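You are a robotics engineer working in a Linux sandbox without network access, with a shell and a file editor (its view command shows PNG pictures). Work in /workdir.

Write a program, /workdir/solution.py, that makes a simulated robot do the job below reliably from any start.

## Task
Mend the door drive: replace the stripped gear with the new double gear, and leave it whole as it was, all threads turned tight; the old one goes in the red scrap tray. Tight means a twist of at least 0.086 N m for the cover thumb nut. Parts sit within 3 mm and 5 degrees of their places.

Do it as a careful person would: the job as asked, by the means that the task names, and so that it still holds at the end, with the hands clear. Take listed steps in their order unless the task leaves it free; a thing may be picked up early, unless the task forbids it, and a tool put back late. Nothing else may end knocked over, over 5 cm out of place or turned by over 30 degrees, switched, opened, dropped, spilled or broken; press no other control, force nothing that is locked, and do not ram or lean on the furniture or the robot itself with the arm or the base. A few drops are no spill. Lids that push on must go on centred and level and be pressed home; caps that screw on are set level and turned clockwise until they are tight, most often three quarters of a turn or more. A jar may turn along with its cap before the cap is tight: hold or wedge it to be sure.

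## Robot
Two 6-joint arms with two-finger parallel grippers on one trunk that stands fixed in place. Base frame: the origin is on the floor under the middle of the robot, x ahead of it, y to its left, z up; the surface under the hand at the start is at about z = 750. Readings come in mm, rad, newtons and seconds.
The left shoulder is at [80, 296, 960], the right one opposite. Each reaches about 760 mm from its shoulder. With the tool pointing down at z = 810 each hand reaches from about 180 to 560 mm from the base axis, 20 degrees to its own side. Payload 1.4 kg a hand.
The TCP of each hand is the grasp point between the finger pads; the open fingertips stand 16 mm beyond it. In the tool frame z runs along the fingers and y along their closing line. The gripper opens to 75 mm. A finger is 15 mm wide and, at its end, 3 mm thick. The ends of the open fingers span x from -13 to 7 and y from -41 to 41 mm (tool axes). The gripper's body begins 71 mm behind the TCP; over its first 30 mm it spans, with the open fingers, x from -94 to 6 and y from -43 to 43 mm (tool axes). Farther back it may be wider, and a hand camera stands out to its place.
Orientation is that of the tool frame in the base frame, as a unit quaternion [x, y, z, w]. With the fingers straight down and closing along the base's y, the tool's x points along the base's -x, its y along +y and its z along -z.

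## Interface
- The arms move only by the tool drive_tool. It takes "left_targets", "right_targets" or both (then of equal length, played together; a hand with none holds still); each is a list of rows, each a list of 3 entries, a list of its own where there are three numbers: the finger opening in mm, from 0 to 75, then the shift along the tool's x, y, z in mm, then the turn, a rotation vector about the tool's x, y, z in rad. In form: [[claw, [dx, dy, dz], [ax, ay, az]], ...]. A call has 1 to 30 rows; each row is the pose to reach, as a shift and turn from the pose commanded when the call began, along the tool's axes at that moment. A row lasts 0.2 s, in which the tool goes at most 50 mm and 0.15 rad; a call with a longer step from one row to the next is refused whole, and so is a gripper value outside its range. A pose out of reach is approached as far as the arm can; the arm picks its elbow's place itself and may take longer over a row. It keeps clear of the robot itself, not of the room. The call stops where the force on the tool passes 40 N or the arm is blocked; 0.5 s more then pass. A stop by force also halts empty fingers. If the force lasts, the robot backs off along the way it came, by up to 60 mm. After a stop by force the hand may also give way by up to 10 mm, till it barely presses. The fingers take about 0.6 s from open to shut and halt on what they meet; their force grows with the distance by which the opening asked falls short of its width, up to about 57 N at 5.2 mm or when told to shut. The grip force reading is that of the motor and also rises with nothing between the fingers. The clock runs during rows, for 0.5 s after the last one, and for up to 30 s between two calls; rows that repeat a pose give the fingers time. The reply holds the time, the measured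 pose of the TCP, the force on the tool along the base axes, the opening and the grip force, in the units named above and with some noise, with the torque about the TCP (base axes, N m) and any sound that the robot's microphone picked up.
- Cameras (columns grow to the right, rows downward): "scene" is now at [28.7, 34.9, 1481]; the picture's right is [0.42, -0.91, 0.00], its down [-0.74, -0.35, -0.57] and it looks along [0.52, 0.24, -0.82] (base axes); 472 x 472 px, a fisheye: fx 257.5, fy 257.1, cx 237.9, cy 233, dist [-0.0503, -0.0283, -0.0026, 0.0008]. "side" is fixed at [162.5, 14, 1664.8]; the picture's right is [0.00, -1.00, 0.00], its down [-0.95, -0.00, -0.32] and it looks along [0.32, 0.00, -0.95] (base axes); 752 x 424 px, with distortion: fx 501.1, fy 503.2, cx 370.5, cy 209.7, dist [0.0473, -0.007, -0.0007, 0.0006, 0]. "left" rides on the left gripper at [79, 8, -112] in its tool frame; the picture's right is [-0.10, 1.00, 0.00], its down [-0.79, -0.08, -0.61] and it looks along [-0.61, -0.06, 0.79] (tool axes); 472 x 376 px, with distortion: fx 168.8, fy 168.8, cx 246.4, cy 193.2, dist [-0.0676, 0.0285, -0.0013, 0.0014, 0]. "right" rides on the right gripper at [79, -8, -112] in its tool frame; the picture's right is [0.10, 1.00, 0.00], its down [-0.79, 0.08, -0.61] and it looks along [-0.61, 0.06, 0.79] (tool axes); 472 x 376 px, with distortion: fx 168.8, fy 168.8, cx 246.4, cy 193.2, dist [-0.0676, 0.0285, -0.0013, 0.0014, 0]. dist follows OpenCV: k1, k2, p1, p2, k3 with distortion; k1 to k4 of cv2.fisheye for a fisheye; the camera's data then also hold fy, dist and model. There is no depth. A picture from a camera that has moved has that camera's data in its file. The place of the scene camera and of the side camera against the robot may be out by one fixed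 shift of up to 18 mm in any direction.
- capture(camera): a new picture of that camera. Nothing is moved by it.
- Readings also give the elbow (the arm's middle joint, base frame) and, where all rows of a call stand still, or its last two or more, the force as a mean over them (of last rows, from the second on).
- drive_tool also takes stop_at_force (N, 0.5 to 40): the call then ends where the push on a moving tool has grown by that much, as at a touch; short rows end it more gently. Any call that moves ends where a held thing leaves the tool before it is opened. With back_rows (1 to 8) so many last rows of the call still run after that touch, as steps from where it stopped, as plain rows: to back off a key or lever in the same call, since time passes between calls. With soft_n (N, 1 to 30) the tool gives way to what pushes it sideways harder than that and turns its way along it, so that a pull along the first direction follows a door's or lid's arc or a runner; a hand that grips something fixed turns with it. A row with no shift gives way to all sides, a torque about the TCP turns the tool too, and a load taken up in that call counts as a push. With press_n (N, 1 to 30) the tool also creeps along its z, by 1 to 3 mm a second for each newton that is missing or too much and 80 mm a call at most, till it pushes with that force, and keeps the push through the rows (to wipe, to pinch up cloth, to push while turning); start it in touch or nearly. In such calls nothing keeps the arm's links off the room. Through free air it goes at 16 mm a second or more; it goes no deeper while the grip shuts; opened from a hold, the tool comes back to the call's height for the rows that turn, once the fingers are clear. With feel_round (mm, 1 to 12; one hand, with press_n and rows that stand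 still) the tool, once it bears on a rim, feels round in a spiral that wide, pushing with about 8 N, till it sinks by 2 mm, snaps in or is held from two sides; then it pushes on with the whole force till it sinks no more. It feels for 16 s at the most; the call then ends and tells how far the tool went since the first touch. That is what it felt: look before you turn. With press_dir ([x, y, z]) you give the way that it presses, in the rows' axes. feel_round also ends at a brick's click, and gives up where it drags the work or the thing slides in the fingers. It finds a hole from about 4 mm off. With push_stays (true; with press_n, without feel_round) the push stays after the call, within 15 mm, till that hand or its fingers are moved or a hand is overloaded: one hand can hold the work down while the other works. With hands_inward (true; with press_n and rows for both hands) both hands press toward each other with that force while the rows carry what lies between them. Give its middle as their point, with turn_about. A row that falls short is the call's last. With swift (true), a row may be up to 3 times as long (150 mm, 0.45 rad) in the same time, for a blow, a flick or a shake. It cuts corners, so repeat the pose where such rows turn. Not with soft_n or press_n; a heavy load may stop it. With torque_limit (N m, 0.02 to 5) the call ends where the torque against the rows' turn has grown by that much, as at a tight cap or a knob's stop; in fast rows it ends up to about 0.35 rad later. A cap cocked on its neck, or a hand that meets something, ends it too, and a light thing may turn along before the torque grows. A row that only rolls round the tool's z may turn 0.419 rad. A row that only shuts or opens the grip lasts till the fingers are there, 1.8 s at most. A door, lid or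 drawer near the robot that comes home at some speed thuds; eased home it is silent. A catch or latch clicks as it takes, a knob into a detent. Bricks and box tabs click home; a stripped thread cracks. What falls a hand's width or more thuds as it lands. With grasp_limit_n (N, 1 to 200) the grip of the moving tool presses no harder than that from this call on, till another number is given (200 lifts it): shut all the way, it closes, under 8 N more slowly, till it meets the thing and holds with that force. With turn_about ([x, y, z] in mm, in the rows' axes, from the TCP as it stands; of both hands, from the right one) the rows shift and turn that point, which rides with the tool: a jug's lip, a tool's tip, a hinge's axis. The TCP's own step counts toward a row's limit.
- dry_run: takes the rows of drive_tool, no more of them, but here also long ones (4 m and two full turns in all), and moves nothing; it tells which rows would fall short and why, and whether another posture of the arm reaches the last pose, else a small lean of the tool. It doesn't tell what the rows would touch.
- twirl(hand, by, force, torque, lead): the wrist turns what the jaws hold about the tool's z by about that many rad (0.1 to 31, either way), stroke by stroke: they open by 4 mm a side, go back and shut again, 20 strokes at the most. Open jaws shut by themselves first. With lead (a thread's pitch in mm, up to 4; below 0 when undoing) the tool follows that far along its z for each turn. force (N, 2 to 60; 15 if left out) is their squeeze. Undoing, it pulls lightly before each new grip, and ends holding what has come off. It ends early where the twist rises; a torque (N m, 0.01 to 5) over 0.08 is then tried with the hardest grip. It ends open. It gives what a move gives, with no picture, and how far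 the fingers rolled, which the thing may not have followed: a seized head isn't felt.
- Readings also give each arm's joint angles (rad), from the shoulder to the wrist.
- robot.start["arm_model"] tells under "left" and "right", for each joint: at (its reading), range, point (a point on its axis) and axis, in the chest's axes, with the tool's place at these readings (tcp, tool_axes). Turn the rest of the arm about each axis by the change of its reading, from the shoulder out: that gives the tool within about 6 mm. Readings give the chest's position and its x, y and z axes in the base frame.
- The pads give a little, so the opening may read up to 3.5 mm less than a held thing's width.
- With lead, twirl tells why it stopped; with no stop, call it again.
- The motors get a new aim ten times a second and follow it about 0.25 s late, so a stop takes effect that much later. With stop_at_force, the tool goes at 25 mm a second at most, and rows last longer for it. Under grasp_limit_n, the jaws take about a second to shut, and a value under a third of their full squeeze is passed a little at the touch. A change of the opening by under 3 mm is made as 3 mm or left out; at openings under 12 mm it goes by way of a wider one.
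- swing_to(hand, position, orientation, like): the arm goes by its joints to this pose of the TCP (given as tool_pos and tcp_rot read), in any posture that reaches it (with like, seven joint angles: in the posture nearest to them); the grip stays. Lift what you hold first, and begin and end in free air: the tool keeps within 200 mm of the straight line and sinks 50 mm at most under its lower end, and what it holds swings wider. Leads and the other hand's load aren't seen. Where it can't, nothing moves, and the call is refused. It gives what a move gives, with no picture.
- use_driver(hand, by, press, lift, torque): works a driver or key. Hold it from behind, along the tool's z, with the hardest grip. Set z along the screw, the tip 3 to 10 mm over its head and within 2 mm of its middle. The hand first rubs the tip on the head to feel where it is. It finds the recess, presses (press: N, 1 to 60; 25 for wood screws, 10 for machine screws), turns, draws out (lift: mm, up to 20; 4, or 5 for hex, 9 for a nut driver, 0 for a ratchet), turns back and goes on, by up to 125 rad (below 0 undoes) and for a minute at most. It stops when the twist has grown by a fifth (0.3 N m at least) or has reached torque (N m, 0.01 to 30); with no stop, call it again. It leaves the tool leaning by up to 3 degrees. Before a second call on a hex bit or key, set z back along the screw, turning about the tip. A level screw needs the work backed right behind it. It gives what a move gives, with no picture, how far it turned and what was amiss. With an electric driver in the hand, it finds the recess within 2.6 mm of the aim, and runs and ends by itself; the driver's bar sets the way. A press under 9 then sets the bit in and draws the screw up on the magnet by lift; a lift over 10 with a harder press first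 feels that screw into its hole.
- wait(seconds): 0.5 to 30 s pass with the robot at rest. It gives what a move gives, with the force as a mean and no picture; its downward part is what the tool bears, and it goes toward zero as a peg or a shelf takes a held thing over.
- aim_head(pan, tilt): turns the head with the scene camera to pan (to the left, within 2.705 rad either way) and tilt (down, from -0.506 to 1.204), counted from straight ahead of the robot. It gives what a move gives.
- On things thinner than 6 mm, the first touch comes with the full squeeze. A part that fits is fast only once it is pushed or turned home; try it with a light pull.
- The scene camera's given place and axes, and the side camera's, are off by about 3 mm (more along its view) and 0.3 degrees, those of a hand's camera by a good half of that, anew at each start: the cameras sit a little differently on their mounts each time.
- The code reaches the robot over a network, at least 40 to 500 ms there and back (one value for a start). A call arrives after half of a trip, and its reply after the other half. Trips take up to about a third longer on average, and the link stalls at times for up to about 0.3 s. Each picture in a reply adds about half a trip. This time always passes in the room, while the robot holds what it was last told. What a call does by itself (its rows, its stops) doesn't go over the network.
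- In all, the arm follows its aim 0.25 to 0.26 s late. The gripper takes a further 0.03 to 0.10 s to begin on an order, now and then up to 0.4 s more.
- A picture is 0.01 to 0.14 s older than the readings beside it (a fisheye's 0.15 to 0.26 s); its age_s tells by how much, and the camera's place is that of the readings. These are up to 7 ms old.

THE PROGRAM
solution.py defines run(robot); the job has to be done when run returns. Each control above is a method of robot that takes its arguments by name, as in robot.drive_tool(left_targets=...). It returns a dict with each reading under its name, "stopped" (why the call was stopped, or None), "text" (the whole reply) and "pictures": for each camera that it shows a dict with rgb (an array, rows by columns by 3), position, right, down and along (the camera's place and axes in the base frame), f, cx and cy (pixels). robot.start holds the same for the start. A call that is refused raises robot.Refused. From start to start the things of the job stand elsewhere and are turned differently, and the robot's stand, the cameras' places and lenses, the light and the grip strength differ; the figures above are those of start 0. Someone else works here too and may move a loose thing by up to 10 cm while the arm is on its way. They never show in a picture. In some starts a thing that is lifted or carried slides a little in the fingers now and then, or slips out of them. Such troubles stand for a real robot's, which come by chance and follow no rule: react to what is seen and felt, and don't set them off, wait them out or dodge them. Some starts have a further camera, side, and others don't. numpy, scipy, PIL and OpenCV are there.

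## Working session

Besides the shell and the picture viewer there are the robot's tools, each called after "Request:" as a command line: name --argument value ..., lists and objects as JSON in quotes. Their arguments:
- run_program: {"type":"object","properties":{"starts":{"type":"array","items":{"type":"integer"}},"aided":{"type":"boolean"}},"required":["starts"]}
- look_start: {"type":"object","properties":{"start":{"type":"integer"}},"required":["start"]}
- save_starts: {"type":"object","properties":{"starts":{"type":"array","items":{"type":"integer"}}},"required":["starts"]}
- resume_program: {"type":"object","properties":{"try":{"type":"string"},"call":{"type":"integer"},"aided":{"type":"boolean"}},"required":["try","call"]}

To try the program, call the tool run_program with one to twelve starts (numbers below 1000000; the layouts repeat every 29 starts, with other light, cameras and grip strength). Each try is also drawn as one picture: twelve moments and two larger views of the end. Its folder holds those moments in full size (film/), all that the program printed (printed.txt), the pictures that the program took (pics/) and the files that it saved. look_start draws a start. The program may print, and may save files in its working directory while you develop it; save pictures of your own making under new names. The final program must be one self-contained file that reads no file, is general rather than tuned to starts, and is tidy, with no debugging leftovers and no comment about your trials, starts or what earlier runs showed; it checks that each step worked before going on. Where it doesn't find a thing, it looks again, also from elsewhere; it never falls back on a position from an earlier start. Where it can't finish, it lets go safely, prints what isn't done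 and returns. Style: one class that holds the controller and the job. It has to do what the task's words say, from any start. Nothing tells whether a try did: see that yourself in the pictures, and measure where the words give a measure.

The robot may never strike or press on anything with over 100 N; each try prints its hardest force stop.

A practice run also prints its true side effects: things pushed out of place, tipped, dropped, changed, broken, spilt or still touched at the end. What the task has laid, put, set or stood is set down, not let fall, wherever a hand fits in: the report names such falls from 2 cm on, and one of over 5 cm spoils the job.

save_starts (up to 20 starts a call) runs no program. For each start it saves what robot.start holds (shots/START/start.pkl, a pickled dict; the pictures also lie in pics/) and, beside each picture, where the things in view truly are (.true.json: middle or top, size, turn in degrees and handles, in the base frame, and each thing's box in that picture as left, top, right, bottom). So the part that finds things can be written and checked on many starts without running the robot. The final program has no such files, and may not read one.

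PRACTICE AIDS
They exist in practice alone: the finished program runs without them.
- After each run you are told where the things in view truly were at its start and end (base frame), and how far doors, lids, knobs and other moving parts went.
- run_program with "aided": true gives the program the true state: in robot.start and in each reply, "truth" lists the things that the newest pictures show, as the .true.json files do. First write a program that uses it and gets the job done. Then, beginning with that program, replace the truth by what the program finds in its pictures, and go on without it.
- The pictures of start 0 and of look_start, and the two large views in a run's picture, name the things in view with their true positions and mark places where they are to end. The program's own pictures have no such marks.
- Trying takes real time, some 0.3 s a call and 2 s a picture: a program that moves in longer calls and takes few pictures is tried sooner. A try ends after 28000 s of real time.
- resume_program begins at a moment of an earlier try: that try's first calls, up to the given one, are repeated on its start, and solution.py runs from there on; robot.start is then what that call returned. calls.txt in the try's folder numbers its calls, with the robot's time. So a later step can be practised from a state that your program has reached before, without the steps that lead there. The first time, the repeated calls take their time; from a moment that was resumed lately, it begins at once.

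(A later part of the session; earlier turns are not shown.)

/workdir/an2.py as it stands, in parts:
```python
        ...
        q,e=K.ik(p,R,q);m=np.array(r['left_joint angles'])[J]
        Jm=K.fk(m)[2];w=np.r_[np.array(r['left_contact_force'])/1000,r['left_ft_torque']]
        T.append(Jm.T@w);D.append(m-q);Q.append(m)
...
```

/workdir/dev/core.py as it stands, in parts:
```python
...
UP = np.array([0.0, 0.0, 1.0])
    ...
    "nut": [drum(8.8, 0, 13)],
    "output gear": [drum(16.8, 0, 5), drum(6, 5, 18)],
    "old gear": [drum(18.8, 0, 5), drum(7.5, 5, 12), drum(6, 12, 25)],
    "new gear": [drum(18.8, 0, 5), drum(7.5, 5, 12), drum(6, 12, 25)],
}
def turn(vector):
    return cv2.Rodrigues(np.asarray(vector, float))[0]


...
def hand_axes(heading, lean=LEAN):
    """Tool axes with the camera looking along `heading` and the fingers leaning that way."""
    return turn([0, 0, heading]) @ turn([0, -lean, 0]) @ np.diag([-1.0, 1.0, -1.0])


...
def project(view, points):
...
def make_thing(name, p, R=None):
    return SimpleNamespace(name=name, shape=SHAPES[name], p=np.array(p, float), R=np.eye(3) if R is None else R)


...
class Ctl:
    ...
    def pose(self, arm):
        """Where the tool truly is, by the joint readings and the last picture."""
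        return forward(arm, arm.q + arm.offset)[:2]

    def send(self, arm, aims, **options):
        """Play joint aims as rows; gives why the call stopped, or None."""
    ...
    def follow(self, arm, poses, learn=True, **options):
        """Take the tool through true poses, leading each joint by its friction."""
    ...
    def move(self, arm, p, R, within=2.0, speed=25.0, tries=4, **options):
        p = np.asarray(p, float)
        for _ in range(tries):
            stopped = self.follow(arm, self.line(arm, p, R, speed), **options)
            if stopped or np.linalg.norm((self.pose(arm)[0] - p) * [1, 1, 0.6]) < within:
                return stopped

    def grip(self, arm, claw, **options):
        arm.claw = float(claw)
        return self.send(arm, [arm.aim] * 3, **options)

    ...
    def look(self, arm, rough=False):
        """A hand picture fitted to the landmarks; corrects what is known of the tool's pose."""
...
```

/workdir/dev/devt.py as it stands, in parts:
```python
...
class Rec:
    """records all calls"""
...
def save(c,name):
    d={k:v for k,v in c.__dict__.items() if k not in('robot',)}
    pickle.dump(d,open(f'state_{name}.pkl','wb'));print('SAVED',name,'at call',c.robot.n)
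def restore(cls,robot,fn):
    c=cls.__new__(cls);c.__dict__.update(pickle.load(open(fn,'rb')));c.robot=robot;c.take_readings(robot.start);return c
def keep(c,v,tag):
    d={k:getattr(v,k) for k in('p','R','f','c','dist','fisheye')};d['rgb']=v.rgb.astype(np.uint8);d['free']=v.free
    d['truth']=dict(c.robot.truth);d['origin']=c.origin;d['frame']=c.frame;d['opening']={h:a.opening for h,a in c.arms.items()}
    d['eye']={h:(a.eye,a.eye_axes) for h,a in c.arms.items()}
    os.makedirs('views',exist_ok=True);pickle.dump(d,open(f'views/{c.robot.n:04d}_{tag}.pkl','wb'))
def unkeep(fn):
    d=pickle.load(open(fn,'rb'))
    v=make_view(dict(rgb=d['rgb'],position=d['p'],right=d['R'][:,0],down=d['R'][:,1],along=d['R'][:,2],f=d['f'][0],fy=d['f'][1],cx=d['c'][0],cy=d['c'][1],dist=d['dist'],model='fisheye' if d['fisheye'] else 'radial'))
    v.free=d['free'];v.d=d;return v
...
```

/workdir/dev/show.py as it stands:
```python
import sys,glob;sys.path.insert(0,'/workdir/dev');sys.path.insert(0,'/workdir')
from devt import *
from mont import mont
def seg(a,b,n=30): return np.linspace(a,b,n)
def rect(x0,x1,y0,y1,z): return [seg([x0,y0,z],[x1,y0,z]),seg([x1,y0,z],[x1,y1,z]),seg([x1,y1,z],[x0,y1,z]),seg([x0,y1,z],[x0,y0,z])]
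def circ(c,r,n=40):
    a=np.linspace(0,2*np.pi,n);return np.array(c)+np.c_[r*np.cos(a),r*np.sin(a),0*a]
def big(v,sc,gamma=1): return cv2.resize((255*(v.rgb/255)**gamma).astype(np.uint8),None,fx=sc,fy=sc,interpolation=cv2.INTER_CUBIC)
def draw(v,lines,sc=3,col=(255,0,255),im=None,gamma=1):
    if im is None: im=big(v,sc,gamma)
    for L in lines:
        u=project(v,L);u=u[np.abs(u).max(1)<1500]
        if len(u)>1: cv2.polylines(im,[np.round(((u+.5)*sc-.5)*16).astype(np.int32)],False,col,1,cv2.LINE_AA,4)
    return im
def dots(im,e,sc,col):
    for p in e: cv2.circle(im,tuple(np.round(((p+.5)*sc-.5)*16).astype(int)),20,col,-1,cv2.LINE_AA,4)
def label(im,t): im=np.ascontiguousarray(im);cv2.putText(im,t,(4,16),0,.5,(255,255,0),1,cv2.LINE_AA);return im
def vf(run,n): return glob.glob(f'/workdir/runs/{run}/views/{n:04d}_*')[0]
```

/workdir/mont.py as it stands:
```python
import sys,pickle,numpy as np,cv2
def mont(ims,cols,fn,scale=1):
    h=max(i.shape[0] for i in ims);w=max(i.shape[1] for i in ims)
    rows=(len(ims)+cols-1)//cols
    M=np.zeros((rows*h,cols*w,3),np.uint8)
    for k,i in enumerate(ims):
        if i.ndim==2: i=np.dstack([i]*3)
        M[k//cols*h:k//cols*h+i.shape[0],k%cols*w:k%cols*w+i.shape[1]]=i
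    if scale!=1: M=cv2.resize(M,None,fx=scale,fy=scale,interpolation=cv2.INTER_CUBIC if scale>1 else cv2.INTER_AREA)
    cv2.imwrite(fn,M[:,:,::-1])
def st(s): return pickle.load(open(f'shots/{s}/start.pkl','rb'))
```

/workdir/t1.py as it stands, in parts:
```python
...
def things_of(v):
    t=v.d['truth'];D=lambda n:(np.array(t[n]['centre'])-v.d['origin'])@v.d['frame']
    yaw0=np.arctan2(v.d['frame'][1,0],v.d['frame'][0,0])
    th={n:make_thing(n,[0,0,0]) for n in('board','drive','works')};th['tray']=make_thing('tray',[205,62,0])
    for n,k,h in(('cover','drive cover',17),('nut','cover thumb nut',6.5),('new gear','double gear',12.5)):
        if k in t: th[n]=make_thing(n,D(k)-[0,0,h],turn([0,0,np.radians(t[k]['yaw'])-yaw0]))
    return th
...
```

```bash
cd /workdir; cat > dev/exp.py <<'EOF'
from devt import *
LEAN=np.radians(12);G=np.array([-2,0,10.])
NAMES={'nut':('cover thumb nut',6.5),'cover':('drive cover',17),'output gear':('output gear',9),'old gear':('stripped gear',12.5),'new gear':('double gear',12.5)}
class Exp(Ctl):
    def T(c,name):
        k,h=NAMES[name];return (np.array(c.robot.truth[k]['centre'])-c.origin)@c.frame-[0,0,h]
    def say(c,*a): print(c.robot.n,*a)
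    def see(c,tag,name=None,arm=None,**k):
        L=arm or c.arms['left'];a=c.pose(L);v=c.look(L,**k);b=c.pose(L)
        keep(c,v,tag.replace(' ','_'))
        name=name or (L.held.name if L.held else None)
        s=''
        if name and NAMES[name][0] in c.robot.truth:
            t=c.robot.truth[NAMES[name][0]];s=f'{name} est {c.things[name].p} true {c.T(name)} yaw {t["yaw"]} tilt {t["tilt"]}'
        c.say(tag,'at',b[0],'surp',b[0]-a[0],'sh %.2f'%v.share,'op',L.opening,s,'F',c.reply[L.name+'_contact_force']);return v
    def at(c,N,h=0,lean=LEAN): R=hand_axes(h,lean);return np.array(N,float)-R@G,R
    def take(c,arm,name):
        p,R=c.pose(arm);t=c.things[name];arm.held=t;arm.hold=(R.T@(t.p-p),R.T@t.R)
    def carry(c,arm,p,Rt=None):
        Rt=arm.held.R if Rt is None else Rt
        yaw=np.arctan2(Rt[1,0],Rt[0,0]);R=turn([0,0,yaw])@arm.hold[1].T
        return np.array(p,float)-R@arm.hold[0],R
    def pick(c,name,height,claw,force,h=0,above=22,lean=LEAN):
        L=c.arms['left'];t=c.things[name];N=t.p+[0,0,height];L.claw=float(claw)
        c.move(L,*c.at(N+[0,0,above],h,lean),within=3,tries=1);c.see('above '+name,name)
        c.move(L,*c.at(N+[0,0,above*.4],h,lean),within=3,tries=1,speed=6);c.see('near '+name,name)
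        c.move(L,*c.at(N,h,lean),within=1.5,tries=1,speed=5);c.see('at '+name,name)
        c.grip(L,0,grasp_limit_n=force);c.see('grip '+name,name);c.take(L,name)
    def lift(c,dz,step=4):
        L=c.arms['left'];p,R=c.pose(L);c.follow(L,[(p+[0,0,d],R) for d in np.arange(step,dz+.1,step)])
    def put(c,xy,claw,high):
        L=c.arms['left'];t=L.held
        c.move(L,*c.carry(L,[*xy,high]),within=5,tries=1);c.move(L,*c.carry(L,[*xy,15]),within=3,tries=1);c.see('over')
        c.move(L,*c.carry(L,[*xy,-1.5]),within=3,tries=1,speed=5);c.see('down')
        c.grip(L,claw);L.held=None;t.p=c.T(t.name);p,R=c.pose(L);c.move(L,p+[0,0,high+10],R,within=9,tries=1);c.see('left',t.name)
EOF
python - <<'EOF'
s=open('/workdir/dev/devt.py').read()
s=s.replace("d['eye']=","d['things']={k:(t.p.copy(),t.R.copy()) for k,t in c.things.items()};d['held']={h:a.held and a.held.name for h,a in c.arms.items()};d['eye']=")
open('/workdir/dev/devt.py','w').write(s)
EOF
cat > solution.py <<'EOF'
import sys;sys.path.insert(0,'/workdir/dev')
from exp import *
def run(robot):
    robot=Rec(robot);c=restore(Exp,robot,'/workdir/runs/007_start3/state_off.pkl');L=c.arms['left']
    c.things={n:make_thing(n,p) for n,p in (('board',[0,0,0]),('drive',[0,0,0]),('works',[0,0,0]),('tray',[205,62,0]),('cover',[0,0,33]),('nut',[0,0,71.5]),('new gear',[-140,-32,0]),('old gear',[-25,0,36]),('output gear',[0,0,43]))}
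    c.see('start','nut');c.take(L,'nut');c.lift(24,8)
    c.put([-120,-115],40,80)
    c.move(L,*c.at([-60,0,120]),within=9,tries=1)
    c.pick('cover',19,75,20,above=40);c.lift(56,8);c.put([10,-108],75,80)
    c.move(L,*c.at([0,0,100]),within=9,tries=1);c.see('open')
    save(c,'open')
    def insert(name,xy,top,seat,off,feel):
        c.say('---- insert',name,off)
        goal=np.array(xy,float)+off
        c.move(L,*c.carry(L,[*goal,top+17]),within=9,tries=1);c.see('ins')
        for z in (11,6,2,-3,-7):
            c.follow(L,[c.carry(L,[*goal,top+z])]);c.see('ins %d'%z)
        if L.held.p[2]>top-3 and feel:
            R=c.pose(L)[1];s=c.send(L,[L.aim]*2,press_n=8,feel_round=4,press_dir=(R.T@-UP).tolist());L.sent,L.aim=L.read,L.q.copy();c.see('felt')
        if L.held.p[2]<top-3:
            c.move(L,*c.carry(L,[*xy,seat+4]),tries=1,speed=5);c.see('deep')
            c.move(L,*c.carry(L,[*xy,seat-2]),tries=1,speed=3);c.see('seat')
        c.lift(top+8-L.held.p[2]);c.see('out')
    c.pick('output gear',14,32,57,above=35);c.lift(44);c.see('up')
    insert('output gear',[0,0],76,43,[0,0],True)
    insert('output gear',[0,0],76,43,[0,1.8],True)
    c.put([-120,45],32,85)
    c.move(L,*c.at([-25,0,100]),within=9,tries=1);c.see('one')
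    c.pick('old gear',20,32,57,above=25);c.lift(36);c.see('up')
    insert('old gear',[-25,0],60,36,[0,0],True)
    insert('old gear',[-25,0],60,36,[1.8,0],True)
    c.put([-200,20],32,85)
    for N,h in (([-25,0,100],0),([-25,0,75],0),([-25,-10,90],1.0)):
        c.move(L,*c.at(N,h),within=9,tries=1);c.see('bare')
    save(c,'bare')
EOF
```

```text
(no output)
```

Request:
resume_program --try "007_start3" --call 194 --aided true

```text
start 3: the program ran to its end; ended at 554 s after 142 calls; force stops 0; side effects: none; picture: runs/010_start3/film.png
truly, at the start (base frame, mm): double gear middle [433.0, 180.0, 770.0], turned -63.0 degrees; drive cover middle [465.0, 40.0, 808.0], turned -90.0 degrees; cover thumb nut middle [465.0, 40.0, 831.0], turned -90.0 degrees; red scrap tray top [497.0, -165.0, 762.0], turned -90.0 degrees; door drive middle [465.0, 40.0, 796.0], turned -90.0 degrees; drive board middle [435.0, 40.0, 754.0], turned -90.0 degrees; scrap tray middle [497.0, -165.0, 767.0], turned -90.0 degrees; drive leaflet middle [690.0, 20.0, 886.0], turned -90.0 degrees
truly, at the end (base frame, mm): double gear middle [433.0, 180.0, 770.0], turned -63.0 degrees; output gear middle [512.0, 157.0, 767.0], turned -91.0 degrees; drive cover middle [354.0, 38.0, 775.0], turned -89.0 degrees; cover thumb nut middle [347.0, 159.0, 764.0], turned -72.0 degrees; stripped gear middle [478.0, 234.0, 770.0], turned -92.0 degrees; red scrap tray top [497.0, -166.0, 762.0], turned -90.0 degrees; door drive middle [464.0, 39.0, 796.0], turned -90.0 degrees; drive board middle [435.0, 40.0, 754.0], turned -90.0 degrees; drive leaflet middle [690.0, 20.0, 886.0], turned -90.0 degrees; scrap tray middle [497.0, -166.0, 767.0], turned -90.0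 degrees; craft mat middle [800.0, 0.0, 751.0], turned -90.0 degrees; polish tin lid middle [700.0, 405.0, 766.0], turned -90.0 degrees; polish tin middle [700.0, 405.0, 759.0], turned -90.0 degrees
truly, parts that move: tester switch slides from 0 (shut) to 12 (open) mm: 0 at the start, 0 to 0 on the way, 0 at the end; battery lid turns from 0 (shut) to 115 (open) degrees: -0 at the start, -0 to -0 on the way, -0 at the end; tweezer leg turns from 0 (shut) to 2 (open) degrees: -0 at the start, -0 to -0 on the way, -0 at the end
53  88.94] surp [ 0.13  1.11 -0.76] sh 0.87 op 11.5 old gear est [-23.34   2.1   65.19] true [-23.    2.   65.5] yaw -91.0 tilt 1 F [-4.6, 1.6, -2.7]
112 ---- insert old gear [1.8, 0]
114 ins at [-27.33  -0.09 101.05] surp [-1.62  1.08 -0.66] sh 0.86 op 11.5 old gear est [-24.29   0.42  77.28] true [-24.    0.   77.5] yaw -91.0 tilt 1 F [1.1, 1.0, -1.4]
116 ins 11 at [-26.77  -1.4   92.42] surp [-0.46 -0.03  1.46] sh 0.87 op 11.5 old gear est [-23.78  -0.88  68.65] true [-23.   -1.   68.5] yaw -91.0 tilt 1 F [1.3, -0.6, 1.2]
118 ins 6 at [-24.88   1.44  91.69] surp [0.74 0.56 0.04] sh 0.85 op 11.5 old gear est [-21.99   1.78  67.9 ] true [-22.    1.   68.5] yaw -91.0 tilt 1 F [-6.8, 4.5, -1.1]
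120 ins 2 at [-25.24  -0.05  85.65] surp [-0.79 -0.49 -0.75] sh 0.85 op 11.5 old gear est [-22.28   0.54  61.87] true [-22.    0.   62.5] yaw -91.0 tilt 1 F [6.0, -2.4, 1.1]
122 ins -3 at [-25.27  -0.1   85.68] surp [ 1.58 -1.18  1.36] sh 0.85 op 11.5 old gear est [-22.29   0.5   61.91] true [-22.    0.   62.5] yaw -91.0 tilt 1 F [2.6, -2.0, 5.7]
124 ins -7 at [-25.26  -0.09  85.67] surp [ 0.79 -0.29  0.59] sh 0.85 op 11.5 old gear est [-22.28   0.51  61.89] true [-22.    0.   62.5] yaw -91.0 tilt 1 F [0.2, -0.6, 6.7]
   TEXT 125 the left tool went since the first touch: [-0.2, -0.1, 0.1]
126 felt at [-25.25  -0.47  85.72] surp [-1.3   0.23  0.87] sh 0.85 op 11.5 old gear est [-21.99   1.11  62.03] true [-22.    0.   62.5] yaw -92.0 tilt 3 F [-7.1, 4.1, 9.6]
128 out at [-27.91  -5.52  92.89] surp [-0.58  0.21 -2.51] sh 0.87 op 11.5 old gear est [-24.98  -4.57  69.12] true [-24.   -5.   69.5] yaw -92.0 tilt 1 F [-3.9, 1.7, -1.2]
131 over at [-203.16    6.83   30.29] surp [1.17 0.31 1.51] sh 0.73 op 11.5 old gear est [-200.26    5.99    6.51] true [-194.     6.     6.5] yaw -91.0 tilt 4 F [0.2, -0.9, 1.8]
133 down at [-203.87    4.69   24.48] surp [ 0.06 -0.27  0.77] sh 0.74 op 11.5 old gear est [-201.04    3.58    0.7 ] true [-195.     4.     1.5] yaw -91.0 tilt 4 F [-2.6, -0.4, 6.1]
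136 left at [-197.61   10.46  110.75] surp [ 6.31  2.63 -4.8 ] sh 0.90 op 32.5 old gear est [-194.    12.    -0.5] true [-194.    13.    -0.5] yaw -92.0 tilt 0 F [-0.2, 0.0, -2.0]
138 bare at [-33.6   -0.22 112.4 ] surp [-8.06  2.68  2.92] sh 0.83 op 32.5  F [-4.8, 2.8, -0.8]
140 bare at [-27.98  -6.33  83.61] surp [-1.   -0.82  0.74] sh 0.81 op 32.5  F [0.0, -0.1, 1.7]
142 bare at [-23.66 -22.3   93.07] surp [ 3.83 -4.95 -1.81] sh 0.93 op 32.5  F [3.7, -1.7, -0.9]
SAVED bare at call 142
```

```bash
cd /workdir; cat runs/010_start3/printed.txt | cut -c1-260
```

```text
1 start at [ 1.19 -6.46 88.44] surp [ 0.53 -0.18 -1.37] sh 0.98 op 16.4 nut est [ 0.   0.  71.5] true [ 1.  -1.  71.5] yaw -70.0 tilt 0 F [-2.8, 2.6, 0.7]
5 over at [-116.77 -122.55   30.01] surp [ 1.94 -0.66 -0.56] sh 0.90 op 16.4 nut est [-117.91 -116.33   12.97] true [-118.  -119.    13.5] yaw -70.0 tilt 1 F [-0.2, -0.5, 1.7]
7 down at [-117.93 -121.61   17.42] surp [0.32 0.15 0.74] sh 0.95 op 16.4 nut est [-119.06 -115.29    0.42] true [-119.  -118.     0.5] yaw -70.0 tilt 1 F [0.8, -0.3, 4.8]
10 left at [-119.15 -119.31  103.64] surp [-2.38 -1.07 -4.96] sh 0.87 op 40.2 nut est [-119.  -118.    -0.5] true [-119.  -118.    -0.5] yaw -72.0 tilt 0 F [1.4, -0.1, -2.5]
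13 above cover at [ -7.86   6.75 107.37] surp [-3.09  6.32  5.26] sh 0.79 op 74.9 cover est [ 0.  0. 33.] true [ 1. -2. 33.] yaw -90.0 tilt 0 F [-4.2, 3.3, -0.9]
15 near cover at [-7.27 -4.83 72.23] surp [-2.8  -3.41 -0.48] sh 1.00 op 74.9 cover est [ 0.  0. 33.] true [ 1. -2. 33.] yaw -90.0 tilt 0 F [5.9, -2.4, -0.1]
17 at cover at [-3.01  1.09 64.31] surp [0.48 0.05 1.71] sh 0.81 op 74.9 cover est [ 0.  0. 33.] true [ 1. -2. 33.] yaw -90.0 tilt 0 F [-4.6, 3.4, -0.6]
19 grip cover at [-0.97  0.28 63.93] surp [ 0.01 -0.55 -0.23] sh 0.87 op 53.9 cover est [ 0.  0. 33.] true [ 1. -0. 33.] yaw -90.0 tilt 0 F [1.2, -0.8, 1.8]
23 over at [   8.25 -109.42   42.44] surp [-0.72 -0.09 -1.76] sh 0.64 op 53.9 cover est [   8.95 -111.57   11.57] true [   3. -112.   11.] yaw -90.0 tilt 0 F [-1.2, 1.4, 1.2]
25 down at [  11.75 -110.94   32.88] surp [ 3.42 -2.17  0.1 ] sh 0.74 op 53.9 cover est [  12.88 -111.26    1.95] true [   2. -112.    2.] yaw -90.0 tilt 3 F [3.3, -2.3, 0.1]
28 left at [   3.91 -109.99  118.99] surp [-9.18 -1.08 -4.3 ] sh 0.84 op 74.9 cover est [   2. -112.    0.] true [   2. -112.    0.] yaw -89.0 tilt 0 F [0.2, 1.2, -2.5]
30 open at [  4.86   2.93 113.98] surp [8.27 2.08 3.09] sh 0.92 op 74.9  F [-6.5, 4.1, -2.1]
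SAVED open at call 30
32 above output gear at [-5.32 -0.76 97.23] surp [-2.01 -1.74 -0.84] sh 0.89 op 54.9 output gear est [ 0.  0. 43.] true [ 1. -1. 43.] yaw -90.0 tilt 0 F [-3.0, 2.2, -1.2]
34 near output gear at [-3.9   1.38 81.37] surp [-1.66  0.96  1.29] sh 0.84 op 31.8 output gear est [ 0.  0. 43.] true [ 1. -1. 43.] yaw -90.0 tilt 0 F [-0.1, 1.4, 0.6]
36 at output gear at [-4.7   0.84 66.38] surp [-0.4  -0.4   0.09] sh 0.90 op 31.8 output gear est [ 0.  0. 43.] true [ 1. -1. 43.] yaw -90.0 tilt 2 F [0.9, 0.1, 1.0]
38 grip output gear at [-4.45 -0.55 66.64] surp [ 0.07 -0.06  0.33] sh 0.85 op 12.2 output gear est [ 0.  0. 43.] true [ 1. -1. 43.] yaw -90.0 tilt 1 F [2.0, -0.7, 3.3]
40 up at [ -3.76   0.23 109.76] surp [ 1.17  1.01 -2.07] sh 0.86 op 12.2 output gear est [ 0.67  0.71 86.11] true [ 1. -0. 86.] yaw -90.0 tilt 1 F [0.6, 0.6, -3.2]
40 ---- insert output gear [0, 0]
42 ins at [ -4.48  -0.89 117.04] surp [-0.19  0.08 -0.24] sh 0.85 op 12.2 output gear est [-0.05 -0.39 93.4 ] true [ 1. -2. 93.] yaw -90.0 tilt 1 F [0.1, 0.8, -1.5]
44 ins 11 at [ -4.91  -1.1  107.15] surp [-0.03 -0.1   1.35] sh 0.86 op 12.2 output gear est [-0.51 -0.54 83.5 ] true [-0. -2. 83.] yaw -90.0 tilt 1 F [-2.9, 2.9, 0.1]
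46 ins 6 at [ -2.2    2.32 108.96] surp [-0.04  0.19 -0.14] sh 0.87 op 12.2 output gear est [ 2.41  3.14 85.35] true [ 3.  2. 85.] yaw -90.0 tilt 2 F [-5.4, 3.5, -1.1]
48 ins 2 at [ -4.15  -0.55 101.88] surp [ 1.7  -1.74  0.3 ] sh 0.84 op 12.2 output gear est [ 0.28 -0.03 78.23] true [ 1. -1. 78.] yaw -91.0 tilt 1 F [1.1, -0.7, 1.2]
50 ins -3 at [-4.56 -1.09 96.8 ] surp [-0.01 -0.07  0.24] sh 0.86 op 12.2 output gear est [-0.13 -0.55 73.16] true [ 1. -1. 73.] yaw -91.0 tilt 1 F [0.4, -0.9, 1.4]
52 ins -7 at [-4.36 -0.6  94.18] surp [-0.23 -0.06  0.14] sh 0.85 op 12.2 output gear est [ 0.09 -0.04 70.54] true [ 1. -1. 70.] yaw -91.0 tilt 1 F [-0.5, -0.1, 1.1]
54 deep at [-4.66 -0.53 73.97] surp [-0.44 -0.45  0.33] sh 0.86 op 12.2 output gear est [-0.09  0.13 50.35] true [ 1. -1. 50.] yaw -91.0 tilt 2 F [-1.0, -0.6, 2.6]
56 seat at [-4.62 -0.46 66.7 ] surp [-1.58  1.1   0.52] sh 0.86 op 12.2 output gear est [-0.12  0.1  43.06] true [ 1. -1. 43.] yaw -91.0 tilt 1 F [-4.0, 2.7, 2.3]
58 out at [ -4.95  -1.35 101.97] surp [ 1.14  0.35 -2.26] sh 0.88 op 12.2 output gear est [-0.6 -1.  78.3] true [-0. -2. 78.] yaw -91.0 tilt 1 F [0.4, 0.3, -2.3]
58 ---- insert output gear [0, 1.8]
60 ins at [ -2.69   2.26 119.16] surp [ 1.97 -0.53 -0.17] sh 0.90 op 12.2 output gear est [ 1.88  2.93 95.55] true [ 2.  2. 96.] yaw -91.0 tilt 2 F [-1.9, -0.2, -1.4]
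62 ins 11 at [ -4.27   1.26 111.75] surp [-0.02  0.05  1.51] sh 0.84 op 12.2 output gear est [ 0.12  1.79 88.09] true [ 1.  1. 88.] yaw -91.0 tilt 1 F [-4.0, 0.5, 1.6]
64 ins 6 at [ -5.06   1.52 105.16] surp [-0.4  -0.06  0.07] sh 0.87 op 12.2 output gear est [-0.66  1.96 81.5 ] true [ 0.  1. 82.] yaw -91.0 tilt 1 F [-0.5, -0.8, 2.0]
66 ins 2 at [ -4.87   1.07 101.32] surp [-0.88  0.1  -0.91] sh 0.85 op 12.2 output gear est [-0.44  1.48 77.67] true [ 0.  0. 78.] yaw -91.0 tilt 1 F [4.8, -3.8, -0.1]
68 ins -3 at [-4.98  0.89 99.73] surp [ 0.37 -0.64  0.15] sh 0.84 op 12.2 output gear est [-0.45  1.51 76.11] true [ 0.  0. 76.] yaw -91.0 tilt 2 F [-0.7, 0.2, 1.7]
70 ins -7 at [-5.01  0.88 99.76] surp [-0.99  0.58  1.45] sh 0.86 op 12.2 output gear est [-0.47  1.53 76.14] true [ 0.  1. 76.] yaw -91.0 tilt 2 F [0.8, -0.5, 5.8]
   TEXT 71 the left tool went since the first touch: [0.1, 0.3, 0.0]
72 felt at [-5.48  0.85 99.72] surp [ 1.25 -1.51  1.12] sh 0.84 op 12.2 output gear est [-0.66  1.61 76.16] true [ 0.  1. 76.] yaw -91.0 tilt 2 F [1.0, -1.6, 12.7]
74 out at [-5.49  0.9  99.73] surp [-0.    0.26 -0.81] sh 0.85 op 12.2 output gear est [-0.67  1.65 76.16] true [ 0.  1. 76.] yaw -91.0 tilt 2 F [-1.2, -0.5, 7.8]
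77 over at [-121.87   47.92   23.46] surp [ 3.99 -0.24  2.1 ] sh 0.79 op 12.2 output gear est [-117.75   48.33   -0.25] true [-117.   48.    1.] yaw -91.0 tilt 2 F [3.3, -2.2, 9.0]
79 down at [-122.15   47.83   23.62] surp [-0.19 -0.02  0.37] sh 0.81 op 12.2 output gear est [-117.94   48.47   -0.06] true [-117.   48.    1.] yaw -91.0 tilt 2 F [2.4, -2.8, 10.5]
82 left at [-124.02   55.19   91.26] surp [-0.97  0.93 -3.11] sh 0.93 op 32.5 output gear est [-117.   47.    0.] true [-117.   47.    0.] yaw -91.0 tilt 0 F [-1.1, -0.1, -2.2]
84 one at [-40.69   2.06  87.11] surp [-5.18  1.41 -1.43] sh 0.81 op 32.5  F [-3.5, 1.5, -2.1]
86 above old gear at [-30.74  -2.28  70.86] surp [-1.52 -0.38  0.08] sh 0.81 op 32.5 old gear est [-25.   0.  36.] true [-24.    0.   35.5] yaw -90.0 tilt 0 F [6.0, -3.0, 0.5]
88 near old gear at [-28.52  -0.12  73.19] surp [ 0.64 -0.14  0.42] sh 0.81 op 32.5 old gear est [-25.   0.  36.] true [-24.    0.   35.5] yaw -90.0 tilt 0 F [0.1, 2.6, -0.7]
90 at old gear at [-28.42   0.59  59.56] surp [-0.22 -0.06  2.33] sh 0.84 op 32.5 old gear est [-25.   0.  36.] true [-24.    0.   35.5] yaw -90.0 tilt 0 F [0.7, -0.5, 8.1]
92 grip old gear at [-27.91  -0.49  59.79] surp [0.18 0.18 0.19] sh 0.81 op 11.5 old gear est [-25.   0.  36.] true [-24.    0.   35.5] yaw -90.0 tilt 0 F [0.3, -0.4, 8.4]
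94 up at [-27.8   -0.46  86.34] surp [ 0.57  0.12 -3.43] sh 0.84 op 11.5 old gear est [-24.93  -0.05  62.55] true [-24.   -1.   62.5] yaw -91.0 tilt 0 F [-0.4, 0.1, -2.8]
94 ---- insert old gear [0, 0]
96 ins at [-28.37  -1.57  98.61] surp [ 0.09  0.21 -0.37] sh 0.85 op 11.5 old gear est [-25.5   -1.19  74.82] true [-25.   -2.   74.5] yaw -91.0 tilt 0 F [-0.2, 0.0, -1.5]
98 ins 11 at [-28.28  -1.05  84.8 ] surp [ 0.3  -0.01  2.31] sh 0.84 op 11.5 old gear est [-25.43  -0.65  61.01] true [-25.   -1.   61.5] yaw -91.0 tilt 1 F [0.1, 0.0, 2.9]
100 ins 6 at [-27.88  -2.37  87.35] surp [-0.67  0.03 -2.04] sh 0.85 op 11.5 old gear est [-24.97  -2.16  63.56] true [-24.   -3.   63.5] yaw -91.0 tilt 1 F [-1.6, 1.1, -3.0]
102 ins 2 at [-28.32  -0.87  83.7 ] surp [-0.02 -0.38  0.4 ] sh 0.84 op 11.5 old gear est [-25.39  -0.27  59.92] true [-25.   -1.   59.5] yaw -91.0 tilt 1 F [4.4, -2.2, -0.4]
104 ins -3 at [-27.77  -0.44  80.1 ] surp [-0.03  0.52  1.2 ] sh 0.84 op 11.5 old gear est [-25.    -0.15  56.29] true [-24.   -1.   56.5] yaw -91.0 tilt 0 F [-5.1, 3.6, -0.1]
106 ins -7 at [-28.06  -1.    72.19] surp [ 1.57 -1.53 -0.95] sh 0.84 op 11.5 old gear est [-25.19  -0.55  48.39] true [-24.   -1.   48.5] yaw -91.0 tilt 1 F [5.1, -3.4, -1.0]
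108 deep at [-27.93  -0.99  60.67] surp [0.22 0.09 1.25] sh 0.81 op 11.5 old gear est [-25.08  -0.67  36.88] true [-24.   -1.   36.5] yaw -91.0 tilt 1 F [-1.1, 0.3, 1.9]
110 seat at [-27.72  -0.43  59.97] surp [-0.03 -0.6  -0.71] sh 0.83 op 11.5 old gear est [-24.75  -0.02  36.19] true [-24.    0.   36.5] yaw -91.0 tilt 1 F [5.4, -2.8, -0.3]
112 out at [-26.46   1.53  88.94] surp [ 0.13  1.11 -0.76] sh 0.87 op 11.5 old gear est [-23.34   2.1   65.19] true [-23.    2.   65.5] yaw -91.0 tilt 1 F [-4.6, 1.6, -2.7]
112 ---- insert old gear [1.8, 0]
114 ins at [-27.33  -0.09 101.05] surp [-1.62  1.08 -0.66] sh 0.86 op 11.5 old gear est [-24.29   0.42  77.28] true [-24.    0.   77.5] yaw -91.0 tilt 1 F [1.1, 1.0, -1.4]
116 ins 11 at [-26.77  -1.4   92.42] surp [-0.46 -0.03  1.46] sh 0.87 op 11.5 old gear est [-23.78  -0.88  68.65] true [-23.   -1.   68.5] yaw -91.0 tilt 1 F [1.3, -0.6, 1.2]
118 ins 6 at [-24.88   1.44  91.69] surp [0.74 0.56 0.04] sh 0.85 op 11.5 old gear est [-21.99   1.78  67.9 ] true [-22.    1.   68.5] yaw -91.0 tilt 1 F [-6.8, 4.5, -1.1]
120 ins 2 at [-25.24  -0.05  85.65] surp [-0.79 -0.49 -0.75] sh 0.85 op 11.5 old gear est [-22.28   0.54  61.87] true [-22.    0.   62.5] yaw -91.0 tilt 1 F [6.0, -2.4, 1.1]
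122 ins -3 at [-25.27  -0.1   85.68] surp [ 1.58 -1.18  1.36] sh 0.85 op 11.5 old gear est [-22.29   0.5   61.91] true [-22.    0.   62.5] yaw -91.0 tilt 1 F [2.6, -2.0, 5.7]
124 ins -7 at [-25.26  -0.09  85.67] surp [ 0.79 -0.29  0.59] sh 0.85 op 11.5 old gear est [-22.28   0.51  61.89] true [-22.    0.   62.5] yaw -91.0 tilt 1 F [0.2, -0.6, 6.7]
   TEXT 125 the left tool went since the first touch: [-0.2, -0.1, 0.1]
126 felt at [-25.25  -0.47  85.72] surp [-1.3   0.23  0.87] sh 0.85 op 11.5 old gear est [-21.99   1.11  62.03] true [-22.    0.   62.5] yaw -92.0 tilt 3 F [-7.1, 4.1, 9.6]
128 out at [-27.91  -5.52  92.89] surp [-0.58  0.21 -2.51] sh 0.87 op 11.5 old gear est [-24.98  -4.57  69.12] true [-24.   -5.   69.5] yaw -92.0 tilt 1 F [-3.9, 1.7, -1.2]
131 over at [-203.16    6.83   30.29] surp [1.17 0.31 1.51] sh 0.73 op 11.5 old gear est [-200.26    5.99    6.51] true [-194.     6.     6.5] yaw -91.0 tilt 4 F [0.2, -0.9, 1.8]
133 down at [-203.87    4.69   24.48] surp [ 0.06 -0.27  0.77] sh 0.74 op 11.5 old gear est [-201.04    3.58    0.7 ] true [-195.     4.     1.5] yaw -91.0 tilt 4 F [-2.6, -0.4, 6.1]
136 left at [-197.61   10.46  110.75] surp [ 6.31  2.63 -4.8 ] sh 0.90 op 32.5 old gear est [-194.    12.    -0.5] true [-194.    13.    -0.5] yaw -92.0 tilt 0 F [-0.2, 0.0, -2.0]
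138 bare at [-33.6   -0.22 112.4 ] surp [-8.06  2.68  2.92] sh 0.83 op 32.5  F [-4.8, 2.8, -0.8]
140 bare at [-27.98  -6.33  83.61] surp [-1.   -0.82  0.74] sh 0.81 op 32.5  F [0.0, -0.1, 1.7]
142 bare at [-23.66 -22.3   93.07] surp [ 3.83 -4.95 -1.81] sh 0.93 op 32.5  F [3.7, -1.7, -0.9]
SAVED bare at call 142
```

```bash
cd /workdir; ls runs/003_start3 runs/004_start0 runs/005_start3 runs/006_start3; cat runs/004_start0/solution.py; sed -n 1,400p runs/010_start3/times.txt | awk 'NR>=60 && NR<=80' | tr '\n' ' '; python - <<'EOF'
import sys;sys.path.insert(0,'dev')
from show import *
ims=[]
for n,P in ((38,[0,0,50]),(48,[0,0,80]),(92,[-25,0,45]),(102,[-25,0,62]),(140,[-20,0,50]),(142,[-20,0,50]),(1,[0,0,75]),(19,[-20,0,60])):
    v=unkeep(vf('010_start3',n));u=project(v,P).round().astype(int)
    im=big(v,5,.7)[max(0,u[1]-50)*5:(u[1]+45)*5,(u[0]-47)*5:(u[0]+47)*5]
    ims.append(label(im,str(n)))
mont(ims,4,'v/a.png')
EOF
```

```text
runs/003_start3:
calls.txt
film
film.png
log.pkl
pics
printed.txt
solution.py

runs/004_start0:
calls.txt
film
film.png
log.pkl
pics
printed.txt
solution.py

runs/005_start3:
calls.txt
film
film.png
log.pkl
pics
printed.txt
solution.py
state_above.pkl
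state_t0.pkl
state_t1.pkl
state_t2.pkl
state_t3.pkl
views

runs/006_start3:
calls.txt
film
film.png
log.pkl
pics
printed.txt
solution.py
import numpy as np, pickle, time, os, sys
from scipy.spatial.transform import Rotation as Ro
def tool_R(head, tilt):
    R0=np.array([[-1,0,0],[0,1,0],[0,0,-1.]])
    return Ro.from_euler('z',head).as_matrix()@Ro.from_euler('y',-tilt).as_matrix()@R0
LOG=[]
class A:
    def __init__(s,robot,h):
        s.r=robot;s.h=h;st=robot.start
        s.p=np.array(st[h+'_tool_pos']);s.R=Ro.from_quat(st[h+'_tcp_rot']).as_matrix();s.g=75
    def rows(s,p,R,step=25,astep=0.1,hold=0):
        d=s.R.T@(np.array(p)-s.p);w=Ro.from_matrix(s.R.T@R).as_rotvec()
        n=int(max(1,np.ceil(np.linalg.norm(d)/step),np.ceil(np.linalg.norm(w)/astep)))
        return [[s.g,(d*min(k,n)/n).tolist(),(w*min(k,n)/n).tolist()] for k in range(1,n+1+hold)]
    def go(s,p,R,step=25,**k):
        r=s.r.drive_tool(**{s.h+'_targets':s.rows(p,R,step=step,hold=0)},**k)
        s.p=np.array(p,float);s.R=R
        LOG.append(('go',s.h,s.p,s.R,r))
        return r
    def wait(s,t):
        LOG.append(('wait',s.h,s.p,s.R,s.r.wait(seconds=t)))
    def pic(s):
        LOG.append(('pic',s.h,s.p,s.R,s.r.capture(camera=s.h)))
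def run(robot):
    st=robot.start
    print(os.getcwd(), os.path.exists('/workdir/kin.py'), sys.version)
    T={t['name']:t for t in st['truth']}
    L=A(robot,'left');Rr=A(robot,'right')
    Rr.go([250,-330,985],tool_R(0,0))
    c=np.array(T['cover thumb nut']['centre']);yaw=np.radians(T['door drive']['yaw'])
    R=tool_R(yaw,0.26)
    L.go(c+[0,0,80],R);L.pic();L.wait(1);L.pic();L.wait(5);L.pic()
    p=c+[0,0,60]
    L.go(p,R);L.pic()
    for ax in range(3):
        e=np.eye(3)[ax]
        for d in [2,4,6,8,12,16,14,12,10,8,4,0,-4,-8,-12,-16,-12,-8,-4,0]:
            L.go(p+e*d,R)
            if d in(16,-16,0): L.pic()
    for g in [55,35,20,10,0]:
        L.g=g;L.go(p,R);L.wait(0.5);L.pic()
    pickle.dump((st,LOG),open('log.pkl','wb'))
(60, 'capture', 1.1, None) (61, 'drive_tool', 5.8, 456.7) (62, 'capture', 1.2, None) (63, 'drive_tool', 6.8, 457.8) (64, 'capture', 1.2, None) (65, 'drive_tool', 6.7, 459.0) (66, 'capture', 1.3, None) (67, 'drive_tool', 8.5, 460.1) (68, 'capture', 1.5, None) (69, 'drive_tool', 11.3, 461.3) (70, 'capture', 1.5, None) (71, 'drive_tool', 162.5, 478.6) (72, 'capture', 1.6, None) (73, 'drive_tool', 9.0, 479.8) (74, 'capture', 1.3, None) (75, 'drive_tool', 15.5, 482.3) (76, 'drive_tool', 8.4, 483.5) (77, 'capture', 1.3, None) (78, 'drive_tool', 10.3, 484.9) (79, 'capture', 1.2, None) (80, 'drive_tool', 10.1, 486.4) 
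```

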